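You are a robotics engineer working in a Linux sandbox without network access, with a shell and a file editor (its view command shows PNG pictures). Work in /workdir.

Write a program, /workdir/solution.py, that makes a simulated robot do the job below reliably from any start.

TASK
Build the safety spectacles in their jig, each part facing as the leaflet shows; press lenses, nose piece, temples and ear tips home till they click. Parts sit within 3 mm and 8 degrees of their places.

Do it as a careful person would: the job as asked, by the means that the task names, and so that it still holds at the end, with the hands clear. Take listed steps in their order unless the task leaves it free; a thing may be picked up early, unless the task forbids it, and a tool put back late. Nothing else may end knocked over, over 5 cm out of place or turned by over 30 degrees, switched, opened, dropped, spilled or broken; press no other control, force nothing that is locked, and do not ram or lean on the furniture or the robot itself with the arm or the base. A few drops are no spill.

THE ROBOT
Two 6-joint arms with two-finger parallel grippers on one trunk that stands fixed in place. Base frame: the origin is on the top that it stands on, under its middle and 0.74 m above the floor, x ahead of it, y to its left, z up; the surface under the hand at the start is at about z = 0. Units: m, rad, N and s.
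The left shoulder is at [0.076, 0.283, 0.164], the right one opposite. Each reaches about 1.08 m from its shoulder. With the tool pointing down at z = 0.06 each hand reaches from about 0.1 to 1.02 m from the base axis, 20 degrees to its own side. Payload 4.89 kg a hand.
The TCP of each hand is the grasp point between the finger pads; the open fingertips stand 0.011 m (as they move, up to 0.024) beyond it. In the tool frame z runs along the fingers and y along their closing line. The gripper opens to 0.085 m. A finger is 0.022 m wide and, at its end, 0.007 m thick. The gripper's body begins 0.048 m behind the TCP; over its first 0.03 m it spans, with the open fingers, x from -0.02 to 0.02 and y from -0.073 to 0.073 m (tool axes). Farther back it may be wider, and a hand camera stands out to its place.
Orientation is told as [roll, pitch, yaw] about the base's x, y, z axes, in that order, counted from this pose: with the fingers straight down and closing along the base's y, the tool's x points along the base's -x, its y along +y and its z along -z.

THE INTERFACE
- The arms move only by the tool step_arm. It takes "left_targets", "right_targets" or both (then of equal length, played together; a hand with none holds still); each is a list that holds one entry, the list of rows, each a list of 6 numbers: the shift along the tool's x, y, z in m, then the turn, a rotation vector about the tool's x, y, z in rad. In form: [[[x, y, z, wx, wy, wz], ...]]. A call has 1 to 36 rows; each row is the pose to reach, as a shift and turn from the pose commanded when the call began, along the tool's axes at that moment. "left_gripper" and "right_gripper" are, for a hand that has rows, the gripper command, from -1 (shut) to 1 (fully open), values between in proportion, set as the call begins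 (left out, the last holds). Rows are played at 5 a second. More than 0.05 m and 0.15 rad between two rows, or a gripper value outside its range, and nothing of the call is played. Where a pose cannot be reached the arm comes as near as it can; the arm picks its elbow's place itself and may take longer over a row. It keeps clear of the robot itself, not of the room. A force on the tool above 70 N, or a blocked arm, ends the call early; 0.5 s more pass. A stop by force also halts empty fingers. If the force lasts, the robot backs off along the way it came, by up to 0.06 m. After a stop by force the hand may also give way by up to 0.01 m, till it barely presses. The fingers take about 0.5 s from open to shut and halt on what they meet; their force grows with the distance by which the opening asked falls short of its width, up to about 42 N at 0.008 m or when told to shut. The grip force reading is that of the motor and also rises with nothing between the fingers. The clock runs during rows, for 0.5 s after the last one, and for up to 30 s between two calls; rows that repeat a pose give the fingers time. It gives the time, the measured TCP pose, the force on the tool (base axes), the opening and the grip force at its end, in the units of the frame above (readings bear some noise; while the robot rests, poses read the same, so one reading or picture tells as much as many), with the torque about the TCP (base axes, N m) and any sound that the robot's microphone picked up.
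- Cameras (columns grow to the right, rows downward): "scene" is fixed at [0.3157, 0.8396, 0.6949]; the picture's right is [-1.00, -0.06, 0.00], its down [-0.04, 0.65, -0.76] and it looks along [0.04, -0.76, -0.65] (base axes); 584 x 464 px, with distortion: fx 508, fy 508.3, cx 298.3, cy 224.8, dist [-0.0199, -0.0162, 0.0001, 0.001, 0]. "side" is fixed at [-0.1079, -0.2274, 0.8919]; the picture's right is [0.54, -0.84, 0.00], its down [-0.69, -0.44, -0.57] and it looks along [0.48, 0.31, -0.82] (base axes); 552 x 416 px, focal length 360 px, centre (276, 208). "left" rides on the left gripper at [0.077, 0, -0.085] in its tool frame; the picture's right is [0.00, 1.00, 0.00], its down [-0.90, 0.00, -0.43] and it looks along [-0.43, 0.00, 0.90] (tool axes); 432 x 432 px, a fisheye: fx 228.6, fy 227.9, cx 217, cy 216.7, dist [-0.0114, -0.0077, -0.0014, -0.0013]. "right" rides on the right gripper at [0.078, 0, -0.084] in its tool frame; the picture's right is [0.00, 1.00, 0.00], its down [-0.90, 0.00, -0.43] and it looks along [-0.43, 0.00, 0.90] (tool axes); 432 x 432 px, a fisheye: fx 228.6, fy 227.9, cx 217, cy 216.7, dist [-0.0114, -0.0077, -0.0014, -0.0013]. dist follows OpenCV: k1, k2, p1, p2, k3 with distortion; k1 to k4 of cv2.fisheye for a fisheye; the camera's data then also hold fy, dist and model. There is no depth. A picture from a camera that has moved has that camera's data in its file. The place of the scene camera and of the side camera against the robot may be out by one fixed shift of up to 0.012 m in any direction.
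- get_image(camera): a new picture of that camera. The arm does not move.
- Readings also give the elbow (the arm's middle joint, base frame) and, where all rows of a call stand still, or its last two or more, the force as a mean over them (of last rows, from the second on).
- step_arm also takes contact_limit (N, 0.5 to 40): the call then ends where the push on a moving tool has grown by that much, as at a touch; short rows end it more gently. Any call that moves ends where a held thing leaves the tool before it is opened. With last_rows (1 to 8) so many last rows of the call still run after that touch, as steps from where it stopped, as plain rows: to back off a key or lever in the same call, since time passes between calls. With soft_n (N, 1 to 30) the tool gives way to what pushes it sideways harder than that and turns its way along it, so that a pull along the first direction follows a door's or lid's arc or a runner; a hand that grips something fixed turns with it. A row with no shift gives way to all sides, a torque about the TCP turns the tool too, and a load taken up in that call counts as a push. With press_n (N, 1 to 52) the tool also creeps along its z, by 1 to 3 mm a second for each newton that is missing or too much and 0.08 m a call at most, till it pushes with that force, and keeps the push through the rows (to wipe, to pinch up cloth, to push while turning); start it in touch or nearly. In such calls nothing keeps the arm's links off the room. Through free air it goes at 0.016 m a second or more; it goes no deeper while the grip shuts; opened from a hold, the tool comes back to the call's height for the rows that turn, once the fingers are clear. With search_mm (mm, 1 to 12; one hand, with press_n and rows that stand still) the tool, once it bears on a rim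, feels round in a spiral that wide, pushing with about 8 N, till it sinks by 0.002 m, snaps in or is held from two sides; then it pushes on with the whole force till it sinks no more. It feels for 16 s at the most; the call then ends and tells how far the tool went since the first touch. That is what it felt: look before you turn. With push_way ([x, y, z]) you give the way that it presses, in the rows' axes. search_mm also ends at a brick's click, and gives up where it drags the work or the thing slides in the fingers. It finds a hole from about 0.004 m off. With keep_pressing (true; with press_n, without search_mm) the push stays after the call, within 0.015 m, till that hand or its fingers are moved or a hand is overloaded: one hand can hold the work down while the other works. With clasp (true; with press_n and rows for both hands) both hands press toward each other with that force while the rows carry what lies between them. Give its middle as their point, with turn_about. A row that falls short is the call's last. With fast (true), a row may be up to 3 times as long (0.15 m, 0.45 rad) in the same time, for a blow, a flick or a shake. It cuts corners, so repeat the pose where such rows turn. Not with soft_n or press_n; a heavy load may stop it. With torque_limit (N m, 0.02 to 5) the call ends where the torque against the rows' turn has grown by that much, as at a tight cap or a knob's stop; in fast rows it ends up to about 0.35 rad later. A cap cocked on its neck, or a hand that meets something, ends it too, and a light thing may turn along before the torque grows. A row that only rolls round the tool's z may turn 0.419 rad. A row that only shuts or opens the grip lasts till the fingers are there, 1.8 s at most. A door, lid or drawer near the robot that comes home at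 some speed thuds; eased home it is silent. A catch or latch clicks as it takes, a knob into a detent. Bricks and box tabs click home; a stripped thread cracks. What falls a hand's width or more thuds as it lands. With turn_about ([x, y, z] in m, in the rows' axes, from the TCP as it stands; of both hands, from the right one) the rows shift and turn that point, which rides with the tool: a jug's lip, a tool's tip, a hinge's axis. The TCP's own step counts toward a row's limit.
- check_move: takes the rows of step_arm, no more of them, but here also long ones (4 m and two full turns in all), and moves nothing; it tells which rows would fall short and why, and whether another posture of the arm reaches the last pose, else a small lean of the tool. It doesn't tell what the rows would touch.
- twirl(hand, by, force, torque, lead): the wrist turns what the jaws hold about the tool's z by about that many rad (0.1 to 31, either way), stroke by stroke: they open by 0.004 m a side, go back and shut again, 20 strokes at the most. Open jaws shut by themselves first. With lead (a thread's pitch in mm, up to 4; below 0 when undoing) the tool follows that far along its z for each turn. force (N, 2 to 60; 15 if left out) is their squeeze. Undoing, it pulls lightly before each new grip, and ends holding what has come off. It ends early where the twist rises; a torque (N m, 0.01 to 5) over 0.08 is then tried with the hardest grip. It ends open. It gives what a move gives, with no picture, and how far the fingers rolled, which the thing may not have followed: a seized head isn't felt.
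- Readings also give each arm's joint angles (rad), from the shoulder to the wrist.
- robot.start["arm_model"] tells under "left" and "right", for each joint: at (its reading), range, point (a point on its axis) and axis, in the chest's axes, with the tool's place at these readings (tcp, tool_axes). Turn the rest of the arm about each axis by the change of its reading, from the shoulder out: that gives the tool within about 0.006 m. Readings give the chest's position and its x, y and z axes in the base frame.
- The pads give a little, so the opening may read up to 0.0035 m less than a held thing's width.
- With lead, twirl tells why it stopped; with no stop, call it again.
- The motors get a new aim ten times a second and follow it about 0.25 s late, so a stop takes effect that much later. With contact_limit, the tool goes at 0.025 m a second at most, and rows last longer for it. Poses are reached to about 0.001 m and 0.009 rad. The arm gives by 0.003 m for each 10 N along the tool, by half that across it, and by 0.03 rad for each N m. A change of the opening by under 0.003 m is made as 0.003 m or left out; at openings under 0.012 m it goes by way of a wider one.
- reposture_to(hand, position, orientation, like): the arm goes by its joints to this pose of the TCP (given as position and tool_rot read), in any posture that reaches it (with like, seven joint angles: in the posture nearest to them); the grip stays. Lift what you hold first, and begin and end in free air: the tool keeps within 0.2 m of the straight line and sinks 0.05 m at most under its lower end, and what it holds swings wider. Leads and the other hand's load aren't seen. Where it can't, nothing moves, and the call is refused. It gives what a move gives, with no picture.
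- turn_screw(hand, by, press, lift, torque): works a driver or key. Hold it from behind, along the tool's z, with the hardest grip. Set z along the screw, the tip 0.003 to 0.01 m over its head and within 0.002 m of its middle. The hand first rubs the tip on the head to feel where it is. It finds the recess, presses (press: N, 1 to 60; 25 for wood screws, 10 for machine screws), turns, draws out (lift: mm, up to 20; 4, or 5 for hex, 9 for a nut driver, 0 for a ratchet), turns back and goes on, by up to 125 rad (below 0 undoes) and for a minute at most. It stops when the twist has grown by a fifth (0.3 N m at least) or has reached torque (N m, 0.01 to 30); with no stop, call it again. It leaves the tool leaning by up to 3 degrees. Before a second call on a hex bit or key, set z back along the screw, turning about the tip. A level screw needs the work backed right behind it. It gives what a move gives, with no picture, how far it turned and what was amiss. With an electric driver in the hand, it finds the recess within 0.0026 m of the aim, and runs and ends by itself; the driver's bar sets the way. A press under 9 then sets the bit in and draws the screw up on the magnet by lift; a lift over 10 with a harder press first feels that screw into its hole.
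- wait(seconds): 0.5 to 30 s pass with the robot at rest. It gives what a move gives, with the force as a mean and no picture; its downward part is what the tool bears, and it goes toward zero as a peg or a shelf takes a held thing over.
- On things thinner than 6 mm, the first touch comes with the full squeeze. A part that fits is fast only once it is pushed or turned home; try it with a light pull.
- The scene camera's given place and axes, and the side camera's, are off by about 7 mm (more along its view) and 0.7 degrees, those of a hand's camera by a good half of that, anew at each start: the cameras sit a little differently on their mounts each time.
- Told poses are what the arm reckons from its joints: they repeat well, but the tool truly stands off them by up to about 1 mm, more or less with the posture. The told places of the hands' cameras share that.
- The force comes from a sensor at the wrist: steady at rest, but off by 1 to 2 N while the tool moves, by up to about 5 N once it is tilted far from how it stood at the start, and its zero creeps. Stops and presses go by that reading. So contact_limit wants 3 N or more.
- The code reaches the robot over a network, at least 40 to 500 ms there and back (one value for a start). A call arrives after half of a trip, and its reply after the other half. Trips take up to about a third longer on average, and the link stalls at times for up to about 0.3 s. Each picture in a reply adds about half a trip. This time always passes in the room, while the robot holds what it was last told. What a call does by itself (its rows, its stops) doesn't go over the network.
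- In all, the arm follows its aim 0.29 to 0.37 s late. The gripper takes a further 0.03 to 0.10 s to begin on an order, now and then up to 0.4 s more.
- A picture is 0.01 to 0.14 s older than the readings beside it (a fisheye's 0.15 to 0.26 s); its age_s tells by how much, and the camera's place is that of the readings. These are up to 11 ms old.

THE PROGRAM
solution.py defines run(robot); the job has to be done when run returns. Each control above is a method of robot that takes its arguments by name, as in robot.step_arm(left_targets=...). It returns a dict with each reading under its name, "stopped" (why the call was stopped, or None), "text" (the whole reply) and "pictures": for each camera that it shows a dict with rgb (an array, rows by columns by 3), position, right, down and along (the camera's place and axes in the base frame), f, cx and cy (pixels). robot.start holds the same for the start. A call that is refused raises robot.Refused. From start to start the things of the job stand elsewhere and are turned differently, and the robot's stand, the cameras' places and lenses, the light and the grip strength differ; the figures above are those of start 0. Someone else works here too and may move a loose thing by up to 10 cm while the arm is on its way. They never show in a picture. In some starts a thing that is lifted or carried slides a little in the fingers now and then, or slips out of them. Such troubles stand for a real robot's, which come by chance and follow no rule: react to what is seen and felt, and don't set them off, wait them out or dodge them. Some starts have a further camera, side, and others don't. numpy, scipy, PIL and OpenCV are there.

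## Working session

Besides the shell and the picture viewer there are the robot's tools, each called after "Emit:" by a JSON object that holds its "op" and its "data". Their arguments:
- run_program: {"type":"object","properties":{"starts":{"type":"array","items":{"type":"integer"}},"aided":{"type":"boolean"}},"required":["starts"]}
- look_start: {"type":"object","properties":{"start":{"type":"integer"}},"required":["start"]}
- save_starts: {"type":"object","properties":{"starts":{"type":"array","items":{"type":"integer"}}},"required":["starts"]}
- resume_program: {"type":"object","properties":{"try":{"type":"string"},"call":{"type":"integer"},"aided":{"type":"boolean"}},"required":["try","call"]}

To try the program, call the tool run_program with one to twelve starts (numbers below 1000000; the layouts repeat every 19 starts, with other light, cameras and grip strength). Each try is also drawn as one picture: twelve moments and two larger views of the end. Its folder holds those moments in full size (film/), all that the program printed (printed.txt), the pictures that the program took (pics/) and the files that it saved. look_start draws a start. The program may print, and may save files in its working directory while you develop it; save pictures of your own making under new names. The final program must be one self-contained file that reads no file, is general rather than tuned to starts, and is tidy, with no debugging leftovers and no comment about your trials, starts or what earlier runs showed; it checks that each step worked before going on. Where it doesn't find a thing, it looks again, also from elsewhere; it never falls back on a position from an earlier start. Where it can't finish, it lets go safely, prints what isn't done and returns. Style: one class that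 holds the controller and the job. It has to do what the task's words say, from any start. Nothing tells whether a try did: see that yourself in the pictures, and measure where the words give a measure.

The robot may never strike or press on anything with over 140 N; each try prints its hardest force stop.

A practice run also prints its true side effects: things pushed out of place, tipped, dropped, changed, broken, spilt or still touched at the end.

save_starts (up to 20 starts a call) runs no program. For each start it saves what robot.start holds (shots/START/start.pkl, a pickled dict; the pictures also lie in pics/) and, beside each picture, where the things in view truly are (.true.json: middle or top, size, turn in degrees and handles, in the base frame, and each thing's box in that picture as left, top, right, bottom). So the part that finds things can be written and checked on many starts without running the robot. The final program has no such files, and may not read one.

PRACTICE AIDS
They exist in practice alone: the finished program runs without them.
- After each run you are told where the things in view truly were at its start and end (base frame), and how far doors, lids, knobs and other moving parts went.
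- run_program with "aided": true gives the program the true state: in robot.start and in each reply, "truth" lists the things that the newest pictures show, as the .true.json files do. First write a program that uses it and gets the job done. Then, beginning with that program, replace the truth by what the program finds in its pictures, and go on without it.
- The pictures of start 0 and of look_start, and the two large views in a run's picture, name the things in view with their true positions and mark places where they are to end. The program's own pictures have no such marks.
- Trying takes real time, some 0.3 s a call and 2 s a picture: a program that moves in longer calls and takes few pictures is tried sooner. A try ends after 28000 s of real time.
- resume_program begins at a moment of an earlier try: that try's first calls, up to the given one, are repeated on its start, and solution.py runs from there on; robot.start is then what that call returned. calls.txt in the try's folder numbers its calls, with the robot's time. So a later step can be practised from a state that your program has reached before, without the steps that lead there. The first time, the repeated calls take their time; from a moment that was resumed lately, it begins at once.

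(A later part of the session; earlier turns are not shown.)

View /workdir/v/a.png

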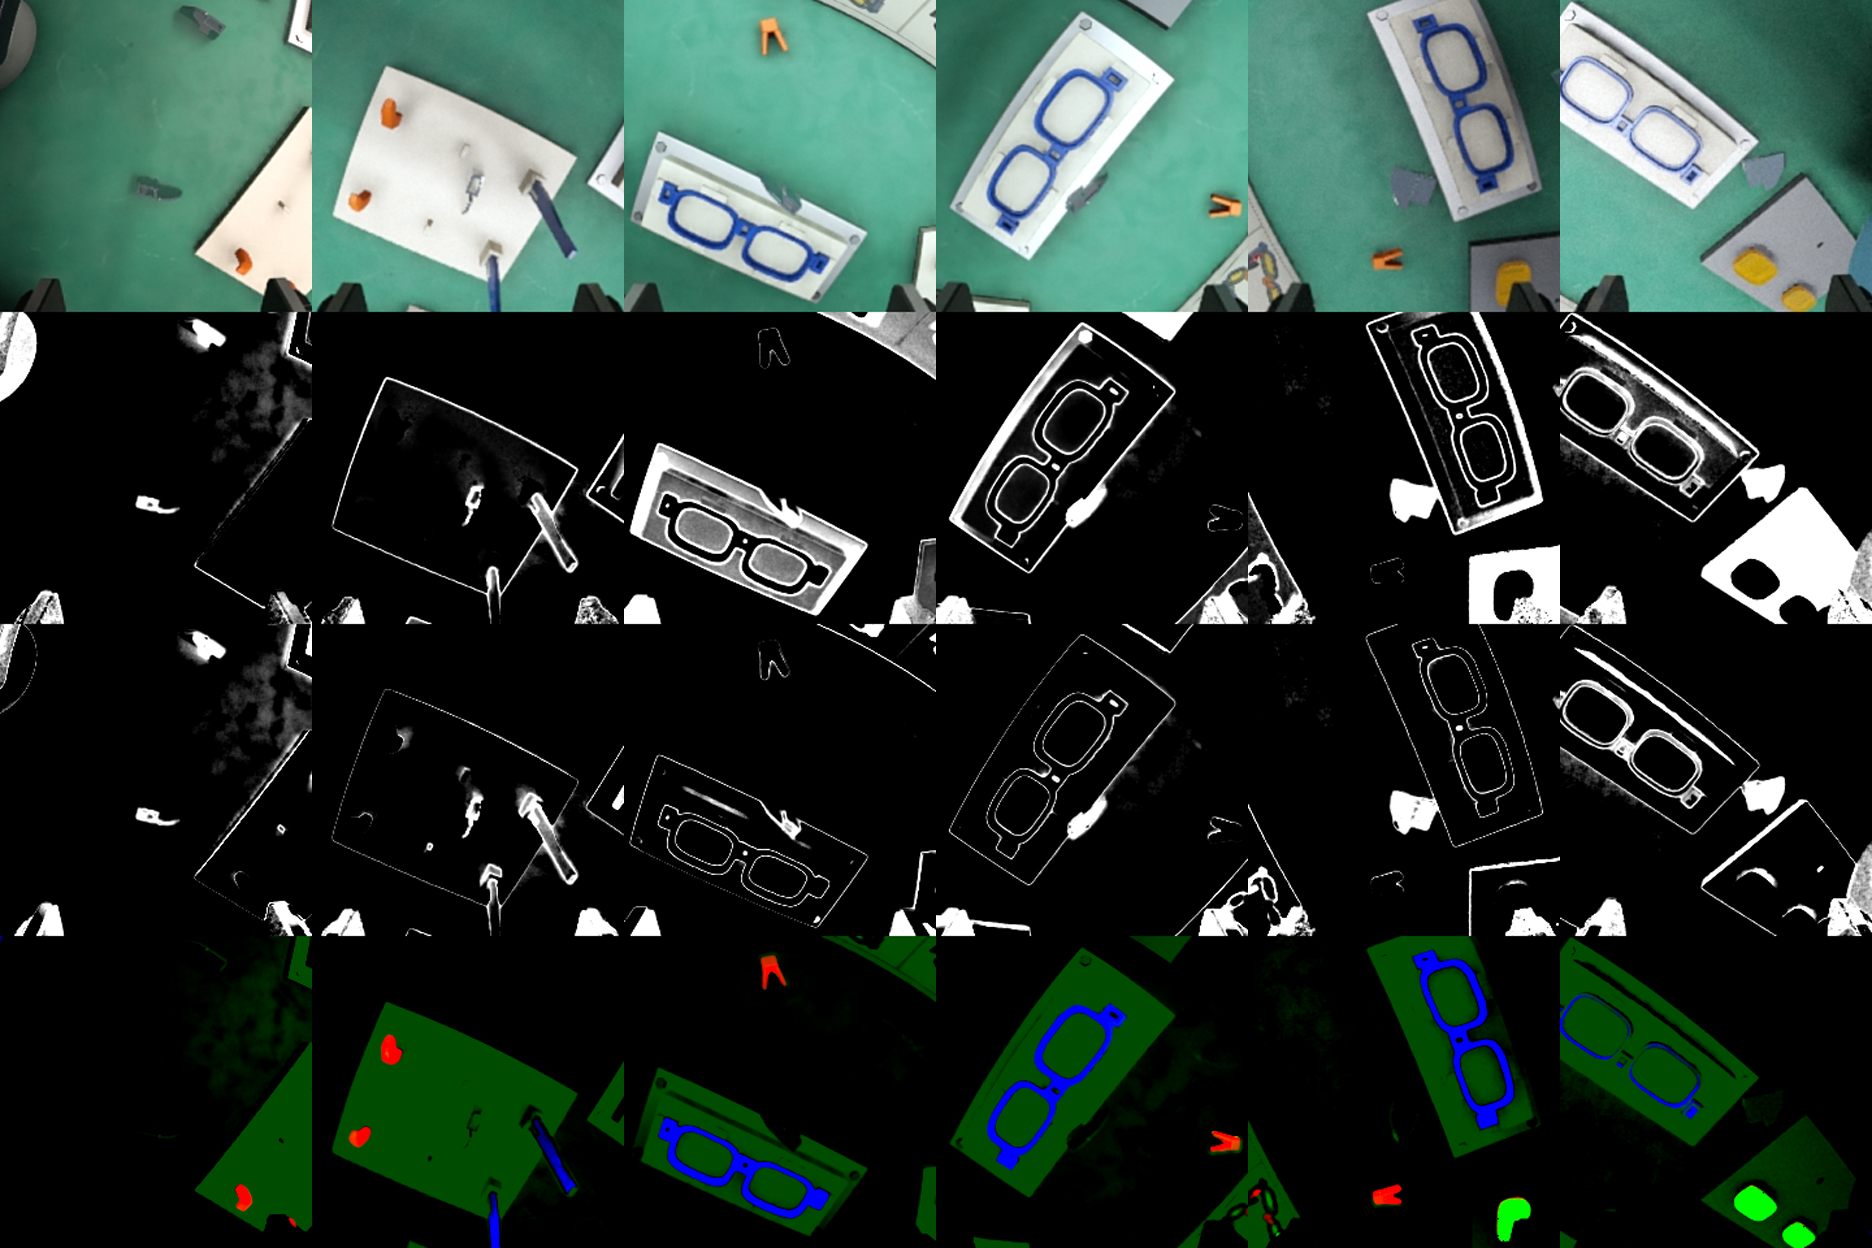

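```bash
cd /workdir; ls -la . src dev runs v 2>/dev/null | head -150
```

```text
.:
total 56
drwxr-xr-x  9 agent agent  4096 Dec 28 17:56 .
drwxr-xr-x 22 root  root   4096 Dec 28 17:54 ..
drwxr-xr-x  2 agent agent  4096 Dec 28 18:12 dev
drwxr-xr-x  2 agent agent  4096 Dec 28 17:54 pics
drwxr-xr-x 14 agent agent  4096 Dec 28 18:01 runs
drwxr-xr-x 22 agent agent  4096 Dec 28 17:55 shots
-rw-r--r--  1 agent agent 12482 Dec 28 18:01 solution.py
drwxr-xr-x  2 agent agent  4096 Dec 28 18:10 src
drwxr-xr-x  3 agent agent  4096 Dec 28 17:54 start0
drwxr-xr-x  2 agent agent  4096 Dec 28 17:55 v

dev:
total 988
drwxr-xr-x 2 agent agent   4096 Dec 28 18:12 .
drwxr-xr-x 9 agent agent   4096 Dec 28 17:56 ..
-rw-r--r-- 1 agent agent   3116 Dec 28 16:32 base.py
-rw-r--r-- 1 agent agent   3836 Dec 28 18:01 base2.py
-rw-r--r-- 1 agent agent 888728 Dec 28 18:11 bound.pkl
-rw-r--r-- 1 agent agent   2211 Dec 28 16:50 cam.py
-rw-r--r-- 1 agent agent    176 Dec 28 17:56 d_s0_left.npy
-rw-r--r-- 1 agent agent    176 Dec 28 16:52 d_s0_right.npy
-rw-r--r-- 1 agent agent    899 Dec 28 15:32 e1.py
-rw-r--r-- 1 agent agent    889 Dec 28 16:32 e2.py
-rw-r--r-- 1 agent agent   1706 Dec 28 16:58 e3.py
-rw-r--r-- 1 agent agent   1776 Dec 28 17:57 e4.py
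-rw-r--r-- 1 agent agent    916 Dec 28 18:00 e5.py
-rw-r--r-- 1 agent agent   2051 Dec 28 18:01 e6.py
-rw-r--r-- 1 agent agent   2241 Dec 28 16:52 lib.py
-rw-r--r-- 1 agent agent   1042 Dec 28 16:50 m1.py
-rw-r--r-- 1 agent agent   2348 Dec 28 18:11 m10.py
-rw-r--r-- 1 agent agent    493 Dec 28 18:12 m11.py
-rw-r--r-- 1 agent agent   2071 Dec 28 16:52 m2.py
-rw-r--r-- 1 agent agent    541 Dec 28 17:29 m3.py
-rw-r--r-- 1 agent agent    392 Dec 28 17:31 m4.py
-rw-r--r-- 1 agent agent   1687 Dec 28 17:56 m5.py
-rw-r--r-- 1 agent agent    900 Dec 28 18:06 m6.py
-rw-r--r-- 1 agent agent   2137 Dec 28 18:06 m7.py
-rw-r--r-- 1 agent agent   4869 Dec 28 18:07 m8.py
-rw-r--r-- 1 agent agent   1458 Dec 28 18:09 m9.py
-rw-r--r-- 1 agent agent    601 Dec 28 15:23 mont.py
-rw-r--r-- 1 agent agent   1849 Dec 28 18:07 mounts.pkl
-rw-r--r-- 1 agent agent    560 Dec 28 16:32 show.py
-rw-r--r-- 1 agent agent    910 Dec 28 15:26 truth.py

runs:
total 56
drwxr-xr-x 14 agent agent 4096 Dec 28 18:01 .
drwxr-xr-x  9 agent agent 4096 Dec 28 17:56 ..
drwxr-xr-x  2 agent agent 4096 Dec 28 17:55 002_start0
drwxr-xr-x  2 agent agent 4096 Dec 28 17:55 003_start0
drwxr-xr-x  2 agent agent 4096 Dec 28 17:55 004_start0
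drwxr-xr-x  4 agent agent 4096 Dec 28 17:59 005_start0
drwxr-xr-x  4 agent agent 4096 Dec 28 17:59 005_start1
drwxr-xr-x  4 agent agent 4096 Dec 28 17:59 005_start2
drwxr-xr-x  4 agent agent 4096 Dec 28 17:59 005_start3
drwxr-xr-x  4 agent agent 4096 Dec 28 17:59 005_start4
drwxr-xr-x  4 agent agent 4096 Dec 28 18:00 005_start5
drwxr-xr-x  4 agent agent 4096 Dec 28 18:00 005_start6
drwxr-xr-x  4 agent agent 4096 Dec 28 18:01 006_start0
drwxr-xr-x  4 agent agent 4096 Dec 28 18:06 007_start0

src:
total 36
drwxr-xr-x 2 agent agent 4096 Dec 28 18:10 .
drwxr-xr-x 9 agent agent 4096 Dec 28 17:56 ..
-rw-r--r-- 1 agent agent  285 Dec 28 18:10 00_head.py
-rw-r--r-- 1 agent agent 1539 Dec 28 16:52 10_geometry.py
-rw-r--r-- 1 agent agent 3212 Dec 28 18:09 15_shapes.py
-rw-r--r-- 1 agent agent 7382 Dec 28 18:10 20_arm.py
-rw-r--r-- 1 agent agent 5661 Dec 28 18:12 30_vision.py

v:
total 4148
drwxr-xr-x 2 agent agent    4096 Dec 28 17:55 .
drwxr-xr-x 9 agent agent    4096 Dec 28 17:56 ..
-rw-r--r-- 1 agent agent 1509925 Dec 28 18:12 a.png
-rw-r--r-- 1 agent agent 1138922 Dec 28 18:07 b.png
-rw-r--r-- 1 agent agent 1584022 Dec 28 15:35 c.png
```

```bash
cd /workdir; cat src/00_head.py src/10_geometry.py src/15_shapes.py
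```

```text
"""Builds the safety spectacles in their jig."""
import itertools
from types import SimpleNamespace

import cv2
import numpy as np
from numpy.linalg import norm
from scipy import ndimage
from scipy.spatial.distance import cdist
from scipy.spatial.transform import Rotation

MM = 0.001


# ---------------------------------------------------------------- poses

def pose(place=(0.0, 0.0, 0.0), axes=None):
    """A 4 x 4 pose from a place and a rotation matrix."""
    T = np.eye(4)
    T[:3, 3] = place
    if axes is not None:
        T[:3, :3] = axes
    return T


def shift(x=0.0, y=0.0, z=0.0):
    return pose((x, y, z))


def turn(axis, degrees):
    return pose(axes=Rotation.from_euler(axis, degrees, degrees=True).as_matrix())


def twist(step):
    """The pose of a shift and a rotation vector, given as six numbers."""
    return pose(step[:3], cv2.Rodrigues(np.array(step[3:], float))[0])


def untwist(T):
    return np.concatenate([T[:3, 3], Rotation.from_matrix(T[:3, :3]).as_rotvec()])


def nudge(T, step):
    """T shifted, and turned about its own origin, along the outer axes."""
    return pose(T[:3, 3] + step[:3], twist(step)[:3, :3] @ T[:3, :3])


def between(A, B):
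    """The six numbers that nudge A onto B."""
    return untwist(pose(B[:3, 3] - A[:3, 3], B[:3, :3] @ A[:3, :3].T))


def inverse(T):
    return pose(-T[:3, :3].T @ T[:3, 3], T[:3, :3].T)


def apply(T, points):
    return np.asarray(points) @ T[:3, :3].T + T[:3, 3]


def gap(A, B):
    """Distance in m and angle in degrees between two poses."""
    step = between(A, B)
    return norm(step[:3]), np.degrees(norm(step[3:]))


def tilt(T):
    """Degrees between a pose's z axis and the vertical."""
    return np.degrees(np.arccos(np.clip(T[2, 2], -1, 1)))


def heading(T):
    return np.degrees(np.arctan2(T[1, 0], T[0, 0]))


# ---------------------------------------------------------------- the things, as convex pieces
# All share the frame's axes: x along the frame, y toward its brow, z up. Sizes are given in mm.

def block(x0, x1, y0, y1, z0, z1):
    return np.array(list(itertools.product((x0, x1), (y0, y1), (z0, z1)))) * MM


def oval(half_x, half_y, z, fullness):
    angle = (np.arange(32) + 0.5) * np.pi / 16
    x, y = (np.sign(v) * np.abs(v) ** 0.8 for v in (np.cos(angle), np.sin(angle)))
    radius = (np.abs(x) ** fullness + np.abs(y) ** fullness) ** (-1 / fullness)
    return np.column_stack([half_x * radius * x, half_y * radius * y, np.full(32, z)]) * MM


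def section(half_x, y0, y1, z0, z1, bevel=0.0):
    """A cut through a rod, from its edge at (y0, z0) to that at (y1, z1)."""
    corners = ((bevel, 0), (0, 0.15), (0, 0.85), (bevel, 1)) if bevel else ((0, 0), (0, 1))
    return MM * np.array([(side * (half_x - cut), y0 + (y1 - y0) * at, z0 + (z1 - z0) * at)
                          for side in (-1, 1) for cut, at in corners])


def rod(*sections):
    return [np.concatenate(pair) for pair in zip(sections, sections[1:])]


def frame_shape():
    pieces = [block(-8.5, 8.5, 2.8, 15.2, 0, 5.6)]
    rim = np.stack([oval(27.8, 20.55, 0, 3.47), oval(27.8, 20.55, 5.0, 3.47),
                    oval(23.0, 15.55, 1.5, 3.65), oval(23.0, 15.55, 0, 3.65)], axis=1)
    for side in (-1, 1):
        pieces += [np.concatenate([rim[k], rim[k - 1]]) + [side * 0.033, 0, 0] for k in range(32)]
        pieces += [block(side * 61.5, side * 71.5, 1, 17, 0, 7.5), block(side * 58, side * 63, 1, 14.2, 0, 5)]
    return pieces


def nose_wing(side):
    return np.concatenate([block(side * 2.4, side * 6.2, -5, -5, 0.2, 9.6),
                           block(side * 6.3, side * 9.5, -21.7, -21.7, 0.3, 10.0)])


SHIELD_WING = ((-7.6, 0), (-30.7, 0), (-28.7, 15.7), (-19.5, 30.3), (-10.1, 34.7), (-7.6, 34.0))
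SHAPES = {
    "frame": frame_shape(),
    "lens": [np.concatenate([oval(24.1, 16.7, 0, 3.7), oval(24.35, 16.9, 7.4, 3.7)])],
    "nose piece": [block(-5.9, 5.9, -5, 5, 0, 9.6), block(-1.9, 1.9, -2.9, 2.9, -4.9, 0),
                   nose_wing(-1), nose_wing(1)],
    "temple": rod(section(2.3, -5.5, 5.5, 0, 0), section(2.2, -5.4, 5.5, 30, 30),
                  section(1.85, -0.5, 5.5, 88, 88), section(1.85, -0.4, 5.5, 115, 115)),
    "side shield": [block(-4.55, 4.55, -7.7, 7.7, 0, 24),
                    MM * np.array([(x, y, z) for x in (-1.15, 1.15) for y, z in SHIELD_WING])],
    "ear tip": rod(section(4.5, -6, 6, 0, 0, 1.5), section(4.5, -6, 6, 15, 15, 1.5),
                   section(4.1, -7.2, 2.6, 22.9, 25.9, 1.5), section(4.1, -13.9, -6.5, 33.7, 38.7, 1.5),
                   section(3.3, -18.7, -12.8, 42, 43, 1.5)),
    "holder": [block(-85, 85, -70, 70, 0, 12)] + [
        piece for y in (-34, 38) for piece in (block(-66, -54, y - 9, y + 9, 12, 27),
                                               block(-2, 2, y - 5, y + 5, 12, 30))],
    "lens rest": [block(-85, 85, -70, 70, 0, 12), block(-61, -29, 16, 46, 12, 21),
                  block(29, 61, 16, 46, 12, 21)],
    "jig": [block(-99, 99, -44, 44, 0, 8), block(-81, 81, -32, 32, 8, 26), block(-79, 79, -26, 26, 26, 31)],
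}
```

```bash
cd /workdir; cat src/20_arm.py src/30_vision.py
```

```text
# ---------------------------------------------------------------- arm and hand

HANDS = ("left", "right")
OTHER = {"left": "right", "right": "left"}
DOWN = pose(axes=np.diag([-1.0, 1.0, -1.0]))
WIDEST = 0.085
CAMERA = np.array([0.0775, 0.0, -0.0845])


def hand_pose(place, yaw=0.0, lean=0.0):
    """A tool pose with the fingers down; a positive lean lowers the camera's side."""
    return pose(place) @ turn("z", yaw) @ turn("y", -lean) @ DOWN


def finger_reach(opening):
    """How far the fingertips stand beyond the TCP: they swing on an arc as they shut."""
    return np.sqrt(0.05715 ** 2 - (opening / 2 - 0.0053) ** 2) - 0.0328


def arm_build(model, chest):
    """The lengths and joint ranges of an arm, from the robot's description of it."""
    point, axis = np.array(model["point"]), np.array(model["axis"])
    side = np.sign(axis[0][2])
    across = side * axis[1]
    tool_z = np.array(model["tool_axes"])[2]
    wrist = point[6] + tool_z * ((point[5] - point[6]) @ tool_z)
    return SimpleNamespace(
        base=point[0] + chest, side=side, ranges=np.array(model["range"])[[0, 1, 3, 4, 5, 6]],
        upper=norm(np.cross(point[3] - point[1], across)), fore=norm(np.cross(point[4] - point[3], across)),
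        shoulder=(point[1] - point[0]) @ across, offset=(point[5] - point[0]) @ across,
        wrist=norm(wrist - point[5]), hand=norm(model["tcp"] - wrist))


def wrist_axes(arm, place, tool_z):
    """The wrist's place, the arm's bearing, its sideways axis and the middle wrist axis."""
    wrist = place - arm.hand * tool_z
    x, y = (wrist - arm.base)[:2]
    bearing = np.arctan2(y, x) - arm.side * np.arcsin(min(1.0, arm.offset / np.hypot(x, y)))
    across = np.array([-np.sin(bearing), np.cos(bearing), 0.0])
    middle = np.cross(tool_z, across)
    return wrist, bearing, across, middle / (norm(middle) + 1e-9)


def posture(arm, T):
    """The elbow-up posture at a tool pose: joints, their room to the limits, links as capsules."""
    tool_z = T[:3, 2]
    wrist, bearing, across, middle = wrist_axes(arm, T[:3, 3], tool_z)
    ahead, inward = np.array([across[1], -across[0], 0.0]), arm.side * across
    knuckle = wrist - arm.wrist * middle
    out, up = (knuckle - arm.base) @ ahead, (knuckle - arm.base)[2]
    bend = np.arccos(np.clip((out ** 2 + up ** 2 - arm.upper ** 2 - arm.fore ** 2)
                             / (2 * arm.upper * arm.fore), -1, 1))
    lift = np.arctan2(out, up) - np.arctan2(arm.fore * np.sin(bend), arm.upper + arm.fore * np.cos(bend))
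    joints = np.array([
        arm.side * bearing, lift, bend, lift + bend + np.arctan2(middle[2], middle @ ahead),
        np.arccos(np.clip(tool_z @ inward, -1, 1)), np.arctan2(T[:3, 1] @ middle, -T[:3, 0] @ middle)])
    room = min((joints - arm.ranges[:, 0]).min(), (arm.ranges[:, 1] - joints).min(),
               bend - 0.35, np.sin(joints[4]) - 0.3, 4 * ((wrist - arm.base) @ ahead - 0.08))
    elbow = arm.base + arm.upper * (np.sin(lift) * ahead + [0.0, 0.0, np.cos(lift)])
    forearm_end = knuckle - arm.offset * inward
    links = [(arm.base * [1, 1, 0], arm.base, 0.07),
             (arm.base, arm.base + (arm.shoulder + 0.02) * inward, 0.064),
             (arm.base + arm.shoulder * inward, elbow + arm.shoulder * inward, 0.052),
             (elbow, elbow + (arm.shoulder + 0.02) * inward, 0.064),
             (elbow, forearm_end, 0.044),
             (forearm_end - 0.025 * inward, knuckle, 0.044),
             (knuckle - 0.025 * middle, wrist, 0.044),
             (wrist - 0.025 * tool_z, T[:3, 3] - 0.105 * tool_z, 0.044)]
    return SimpleNamespace(joints=joints, room=room, links=links)


def straight(A, B, stride=0.045):
    """Poses from A to B, a row apart, the last being B."""
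    step = between(A, B)
    count = max(1, int(np.ceil(max(norm(step[:3]) / stride, norm(step[3:]) / 0.14))))
    return [nudge(A, step * k / count) for k in range(1, count + 1)]


def swing(arm, A, B):
    """Like straight, but the hand turns the way round that its last joint allows."""
    rolls = [posture(arm, T).joints[5] for T in (A, B)]
    count = max(len(straight(A, B)), int(abs(rolls[1] - rolls[0]) / 0.14))
    while True:
        way = [A]
        for share in np.arange(1, count + 1) / count:
            blend = A + share * (B - A)
            tool_z = blend[:3, 2] / norm(blend[:3, 2])
            middle = wrist_axes(arm, blend[:3, 3], tool_z)[3]
            unrolled = pose(blend[:3, 3], np.array([-middle, np.cross(middle, tool_z), tool_z]).T)
            way.append(unrolled @ turn("z", np.degrees(rolls[0] + share * (rolls[1] - rolls[0]))))
        rows = [T for before, after in zip(way, way[1:]) for T in straight(before, after)]
        if len(rows) == count or count > 60:
            return rows
        count += 1 + count // 8


def filled(x, y, z, step, radius):
    """Balls (x, y, z, radius) that fill a box given by its three ranges in mm."""
    axes = [np.linspace(low + radius, high - radius, int(np.ceil((high - low - 2 * radius) / step)) + 1)
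            for low, high in (x, y, z)]
    return np.array([(*place, radius) for place in itertools.product(*axes)]) * MM


# A finger, measured from the middle of its tip's inner edge, and what stays still on the hand.
FINGER = np.concatenate([filled((-11, 11), (0, 7), (-10, 0), 3, 0.5),
                         filled((-11, 11), (0, 7), (-38, -8), 4, 3.4),
                         filled((-8, 8), (5, 13.5), (-40, -6), 4, 4),
                         filled((-14, 14), (0, 32), (-58, -39), 7, 7)])
PALM = np.concatenate([filled((-20, 20), (-44, 44), (-105, -49), 12, 12),
                       filled((-16, 16), (-70, 70), (-78, -52), 12, 12),
                       filled((67, 102), (-19, 19), (-119, -82), 9, 9),
                       filled((36, 76), (-10, 10), (-128, -102), 10, 9)])


def hand_balls(opening):
    """Balls that fill the hand at an opening, in the tool's axes."""
    finger = FINGER + [0, opening / 2, finger_reach(opening), 0]
    knuckle = np.linspace([0, opening / 2 + 0.022, finger_reach(opening) - 0.05, 0.015],
                          [0, 0.056, -0.066, 0.015], 5)
    half = np.concatenate([finger, knuckle])
    return np.concatenate([half, half * [1, -1, 1, 1], PALM])


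def link_balls(links):
    return np.concatenate([np.linspace([*a, r], [*b, r], int(norm(b - a) / 0.025) + 2) for a, b, r in links])


def carry(T, balls):
    return np.column_stack([apply(T, balls[:, :3]), balls[:, 3]])


def solids(T, shape):
    """The boxes round a shape's pieces at the pose T, each as its pose and half sizes."""
    return [(T @ pose((piece.min(0) + piece.max(0)) / 2), (piece.max(0) - piece.min(0)) / 2) for piece in shape]


def clearance(balls, boxes):
    """The least distance between balls and boxes; below zero where they overlap."""
    low, high = balls[:, :3].min(0) - 0.1, balls[:, :3].max(0) + 0.1
    least = 0.03
    for T, half in boxes:
        extent = np.abs(T[:3, :3]) @ half
        if (T[:3, 3] + extent > low).all() and (T[:3, 3] - extent < high).all():
            out = np.abs((balls[:, :3] - T[:3, 3]) @ T[:3, :3]) - half
            least = min(least, (norm(np.maximum(out, 0), axis=1) + np.minimum(out.max(1), 0) - balls[:, 3]).min())
    return least


def apart(some, others):
    """The least distance between two sets of balls."""
    return (cdist(some[:, :3], others[:, :3]) - some[:, 3:] - others[:, 3]).min()


# ---------------------------------------------------------------- pictures

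def ramp(value, zero, one):
    return np.clip((value - zero) / (one - zero), 0, 1).astype(np.float32)


def colour_maps(rgb):
    """How well each pixel fits each colour of the job, with the green mat as the reference."""
    red, green, blue = np.log(cv2.GaussianBlur(rgb, (0, 0), 0.5) + 4).transpose(2, 0, 1)
    mat = (green - red > 0.4) & (green - blue > 0.05) & (green > 3.5)
    level = np.median(green)
    if mat.sum() > 2000:
        level = np.median(green[mat])
        red = red - np.clip(np.median((red - green)[mat]) + 0.68, -0.08, 0.08)
        blue = blue - np.clip(np.median((blue - green)[mat]) + 0.18, -0.08, 0.08)
    redder = red - green - 0.45 * (green - blue)
    maps = {"blue": ramp(blue - np.maximum(red, green), 0.15, 0.35),
            "orange": ramp(red - green, 0.15, 0.38) * ramp(redder, -0.15, 0.0),
            "amber": ramp(green - blue, 0.4, 0.8) * ramp(red - green, -0.15, 0.0) * ramp(redder, 0.1, -0.05),
            "solid": ramp(green - (red + blue) / 2, 0.33, 0.2)}
    maps["pale"] = maps["solid"] * ramp(green - level, -0.1, 0.3)
    grey = ramp(green - (red + blue) / 2, 0.3, 0.18) * (1 - maps["blue"]) * ramp(red - blue, 0.3, 0.15)
    maps["slate"] = grey * ramp(blue - red, -0.06, 0.02) * ramp(green - level, 0.5, 0.3)
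    around = cv2.medianBlur(np.clip(40 * green, 0, 255).astype(np.uint8), 61) / 40
    maps["dusky"] = grey * np.maximum(ramp(around - green, 0.08, 0.3), ramp(blue - red, 0.13, 0.22))
    return maps


def pixels(view, points):
    """Where points, given in a hand camera's own axes, show in its fisheye picture."""
    radius = np.hypot(points[..., 0], points[..., 1]) + 1e-12
    angle = np.arctan2(radius, points[..., 2])
    a2, k = np.minimum(angle * angle, 1.7), view.dist
    bent = angle * (1 + a2 * (k[0] + a2 * (k[1] + a2 * (k[2] + a2 * k[3]))))
    return points[..., :2] * (bent / radius)[..., None] * view.focal + view.centre


def sample(image, uv):
    """The image's values at the pixels uv; zero outside it."""
    flat = uv.reshape(-1, 2).astype(np.float32)
    grid = np.concatenate([flat, np.zeros((256 - len(flat) % 256, 2), np.float32)])
    values = cv2.remap(image, grid.reshape(-1, 256, 2), None, cv2.INTER_LINEAR)
    return values.reshape(len(grid), -1)[:len(flat)].reshape(uv.shape[:-1] + image.shape[2:])


def outline(view, shape, T, spacing=2.0):
    """Points on the outline of a shape whose pose in the camera's axes is T.

    Gives for each point the two corners it lies between, its share of the way, and the outward
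    direction in the picture.
    """
    corners = apply(T, np.concatenate(shape))
    sight = corners.mean(0) / norm(corners.mean(0))
    right = np.cross([0.0, 1.0, 0.0], sight)
    right /= norm(right)
    depth = np.maximum(corners @ sight, 0.35 * norm(corners, axis=1))
    fine = 2.0
    flat = corners @ np.array([right, np.cross(sight, right)]).T / depth[:, None]
    flat = ((flat - flat.min(0)) * view.focal[0] * fine + 8).astype(np.float32)
    filled = np.zeros(flat.max(0).astype(int)[::-1] + 9, np.uint8)
    first, second, count = [], [], 0
    for piece in shape:
        hull = cv2.convexHull(flat[count:count + len(piece)], returnPoints=False)[:, 0] + count
        cv2.fillConvexPoly(filled, (flat[hull] * 16).astype(np.int32), 1, shift=4)
        first.append(hull)
        second.append(np.roll(hull, -1))
        count += len(piece)
    first, second = np.concatenate(first), np.concatenate(second)
    sides = flat[second] - flat[first]
    lengths = norm(sides, axis=1) + 1e-9
    ends = np.cumsum(lengths)
    at = np.arange(0.5 * spacing * fine, ends[-1] - 1e-3, spacing * fine)
    side = np.searchsorted(ends, at)
    share = (1 - (ends[side] - at) / lengths[side])[:, None]
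    first, second = first[side], second[side]
    outward = sides[side][:, ::-1] * [1, -1] / lengths[side, None]
    beyond = np.rint(flat[first] + share * sides[side] + 1.5 * fine * outward).astype(int)
    free = filled[beyond[:, 1], beyond[:, 0]] == 0
    first, second, share = first[free], second[free], share[free]
    way = corners[second] - corners[first]
    points = corners[first] + share * way
    tangent = pixels(view, points + 1e-3 * way) - pixels(view, points)
    return first, second, share, tangent[:, ::-1] * [1, -1] / (norm(tangent, axis=1)[:, None] + 1e-15)


def find_edges(view, likeness, uv, outward, reach):
    """How far along outward from uv a coloured area ends, in pixels, and how clearly (0 to 1)."""
    steps = np.arange(-reach - 3, reach + 3.01, 0.5)
    line = uv[:, None] + steps[None, :, None] * outward[:, None]
    total = np.cumsum(sample(likeness, line), axis=1)
    middle = np.arange(6, len(steps) - 6)
    drop = (total[:, middle - 1] - total[:, middle - 6] - total[:, middle + 5] + total[:, middle]) / 5
    best = np.argmax(drop * (1 - 0.4 * (steps[middle] / reach) ** 2), axis=1)
    offset, clear = steps[middle][best], drop[np.arange(len(uv)), best]
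    near = np.arange(-2.25, 2.3, 0.5)
    for _ in range(2):
        line = uv[:, None] + (offset[:, None] + near)[..., None] * outward[:, None]
        colour = sample(view.rgb, line)
        inner, outer = colour[:, :2].mean(1), colour[:, -2:].mean(1)
        contrast = ((inner - outer) ** 2).sum(1)
        cover = ((colour - outer[:, None]) * (inner - outer)[:, None]).sum(2) / (contrast[:, None] + 1e-6)
        offset = offset + np.clip(0.5 * cover[:, 1:-1].sum(1) - 2.0, -1, 1) * contrast / (contrast + 60)
    seen = sample(view.open, line).min(1) > 0.99
    return offset, np.clip(2.5 * clear - 0.4, 0, 1) * contrast / (contrast + 100) * seen, seen
```

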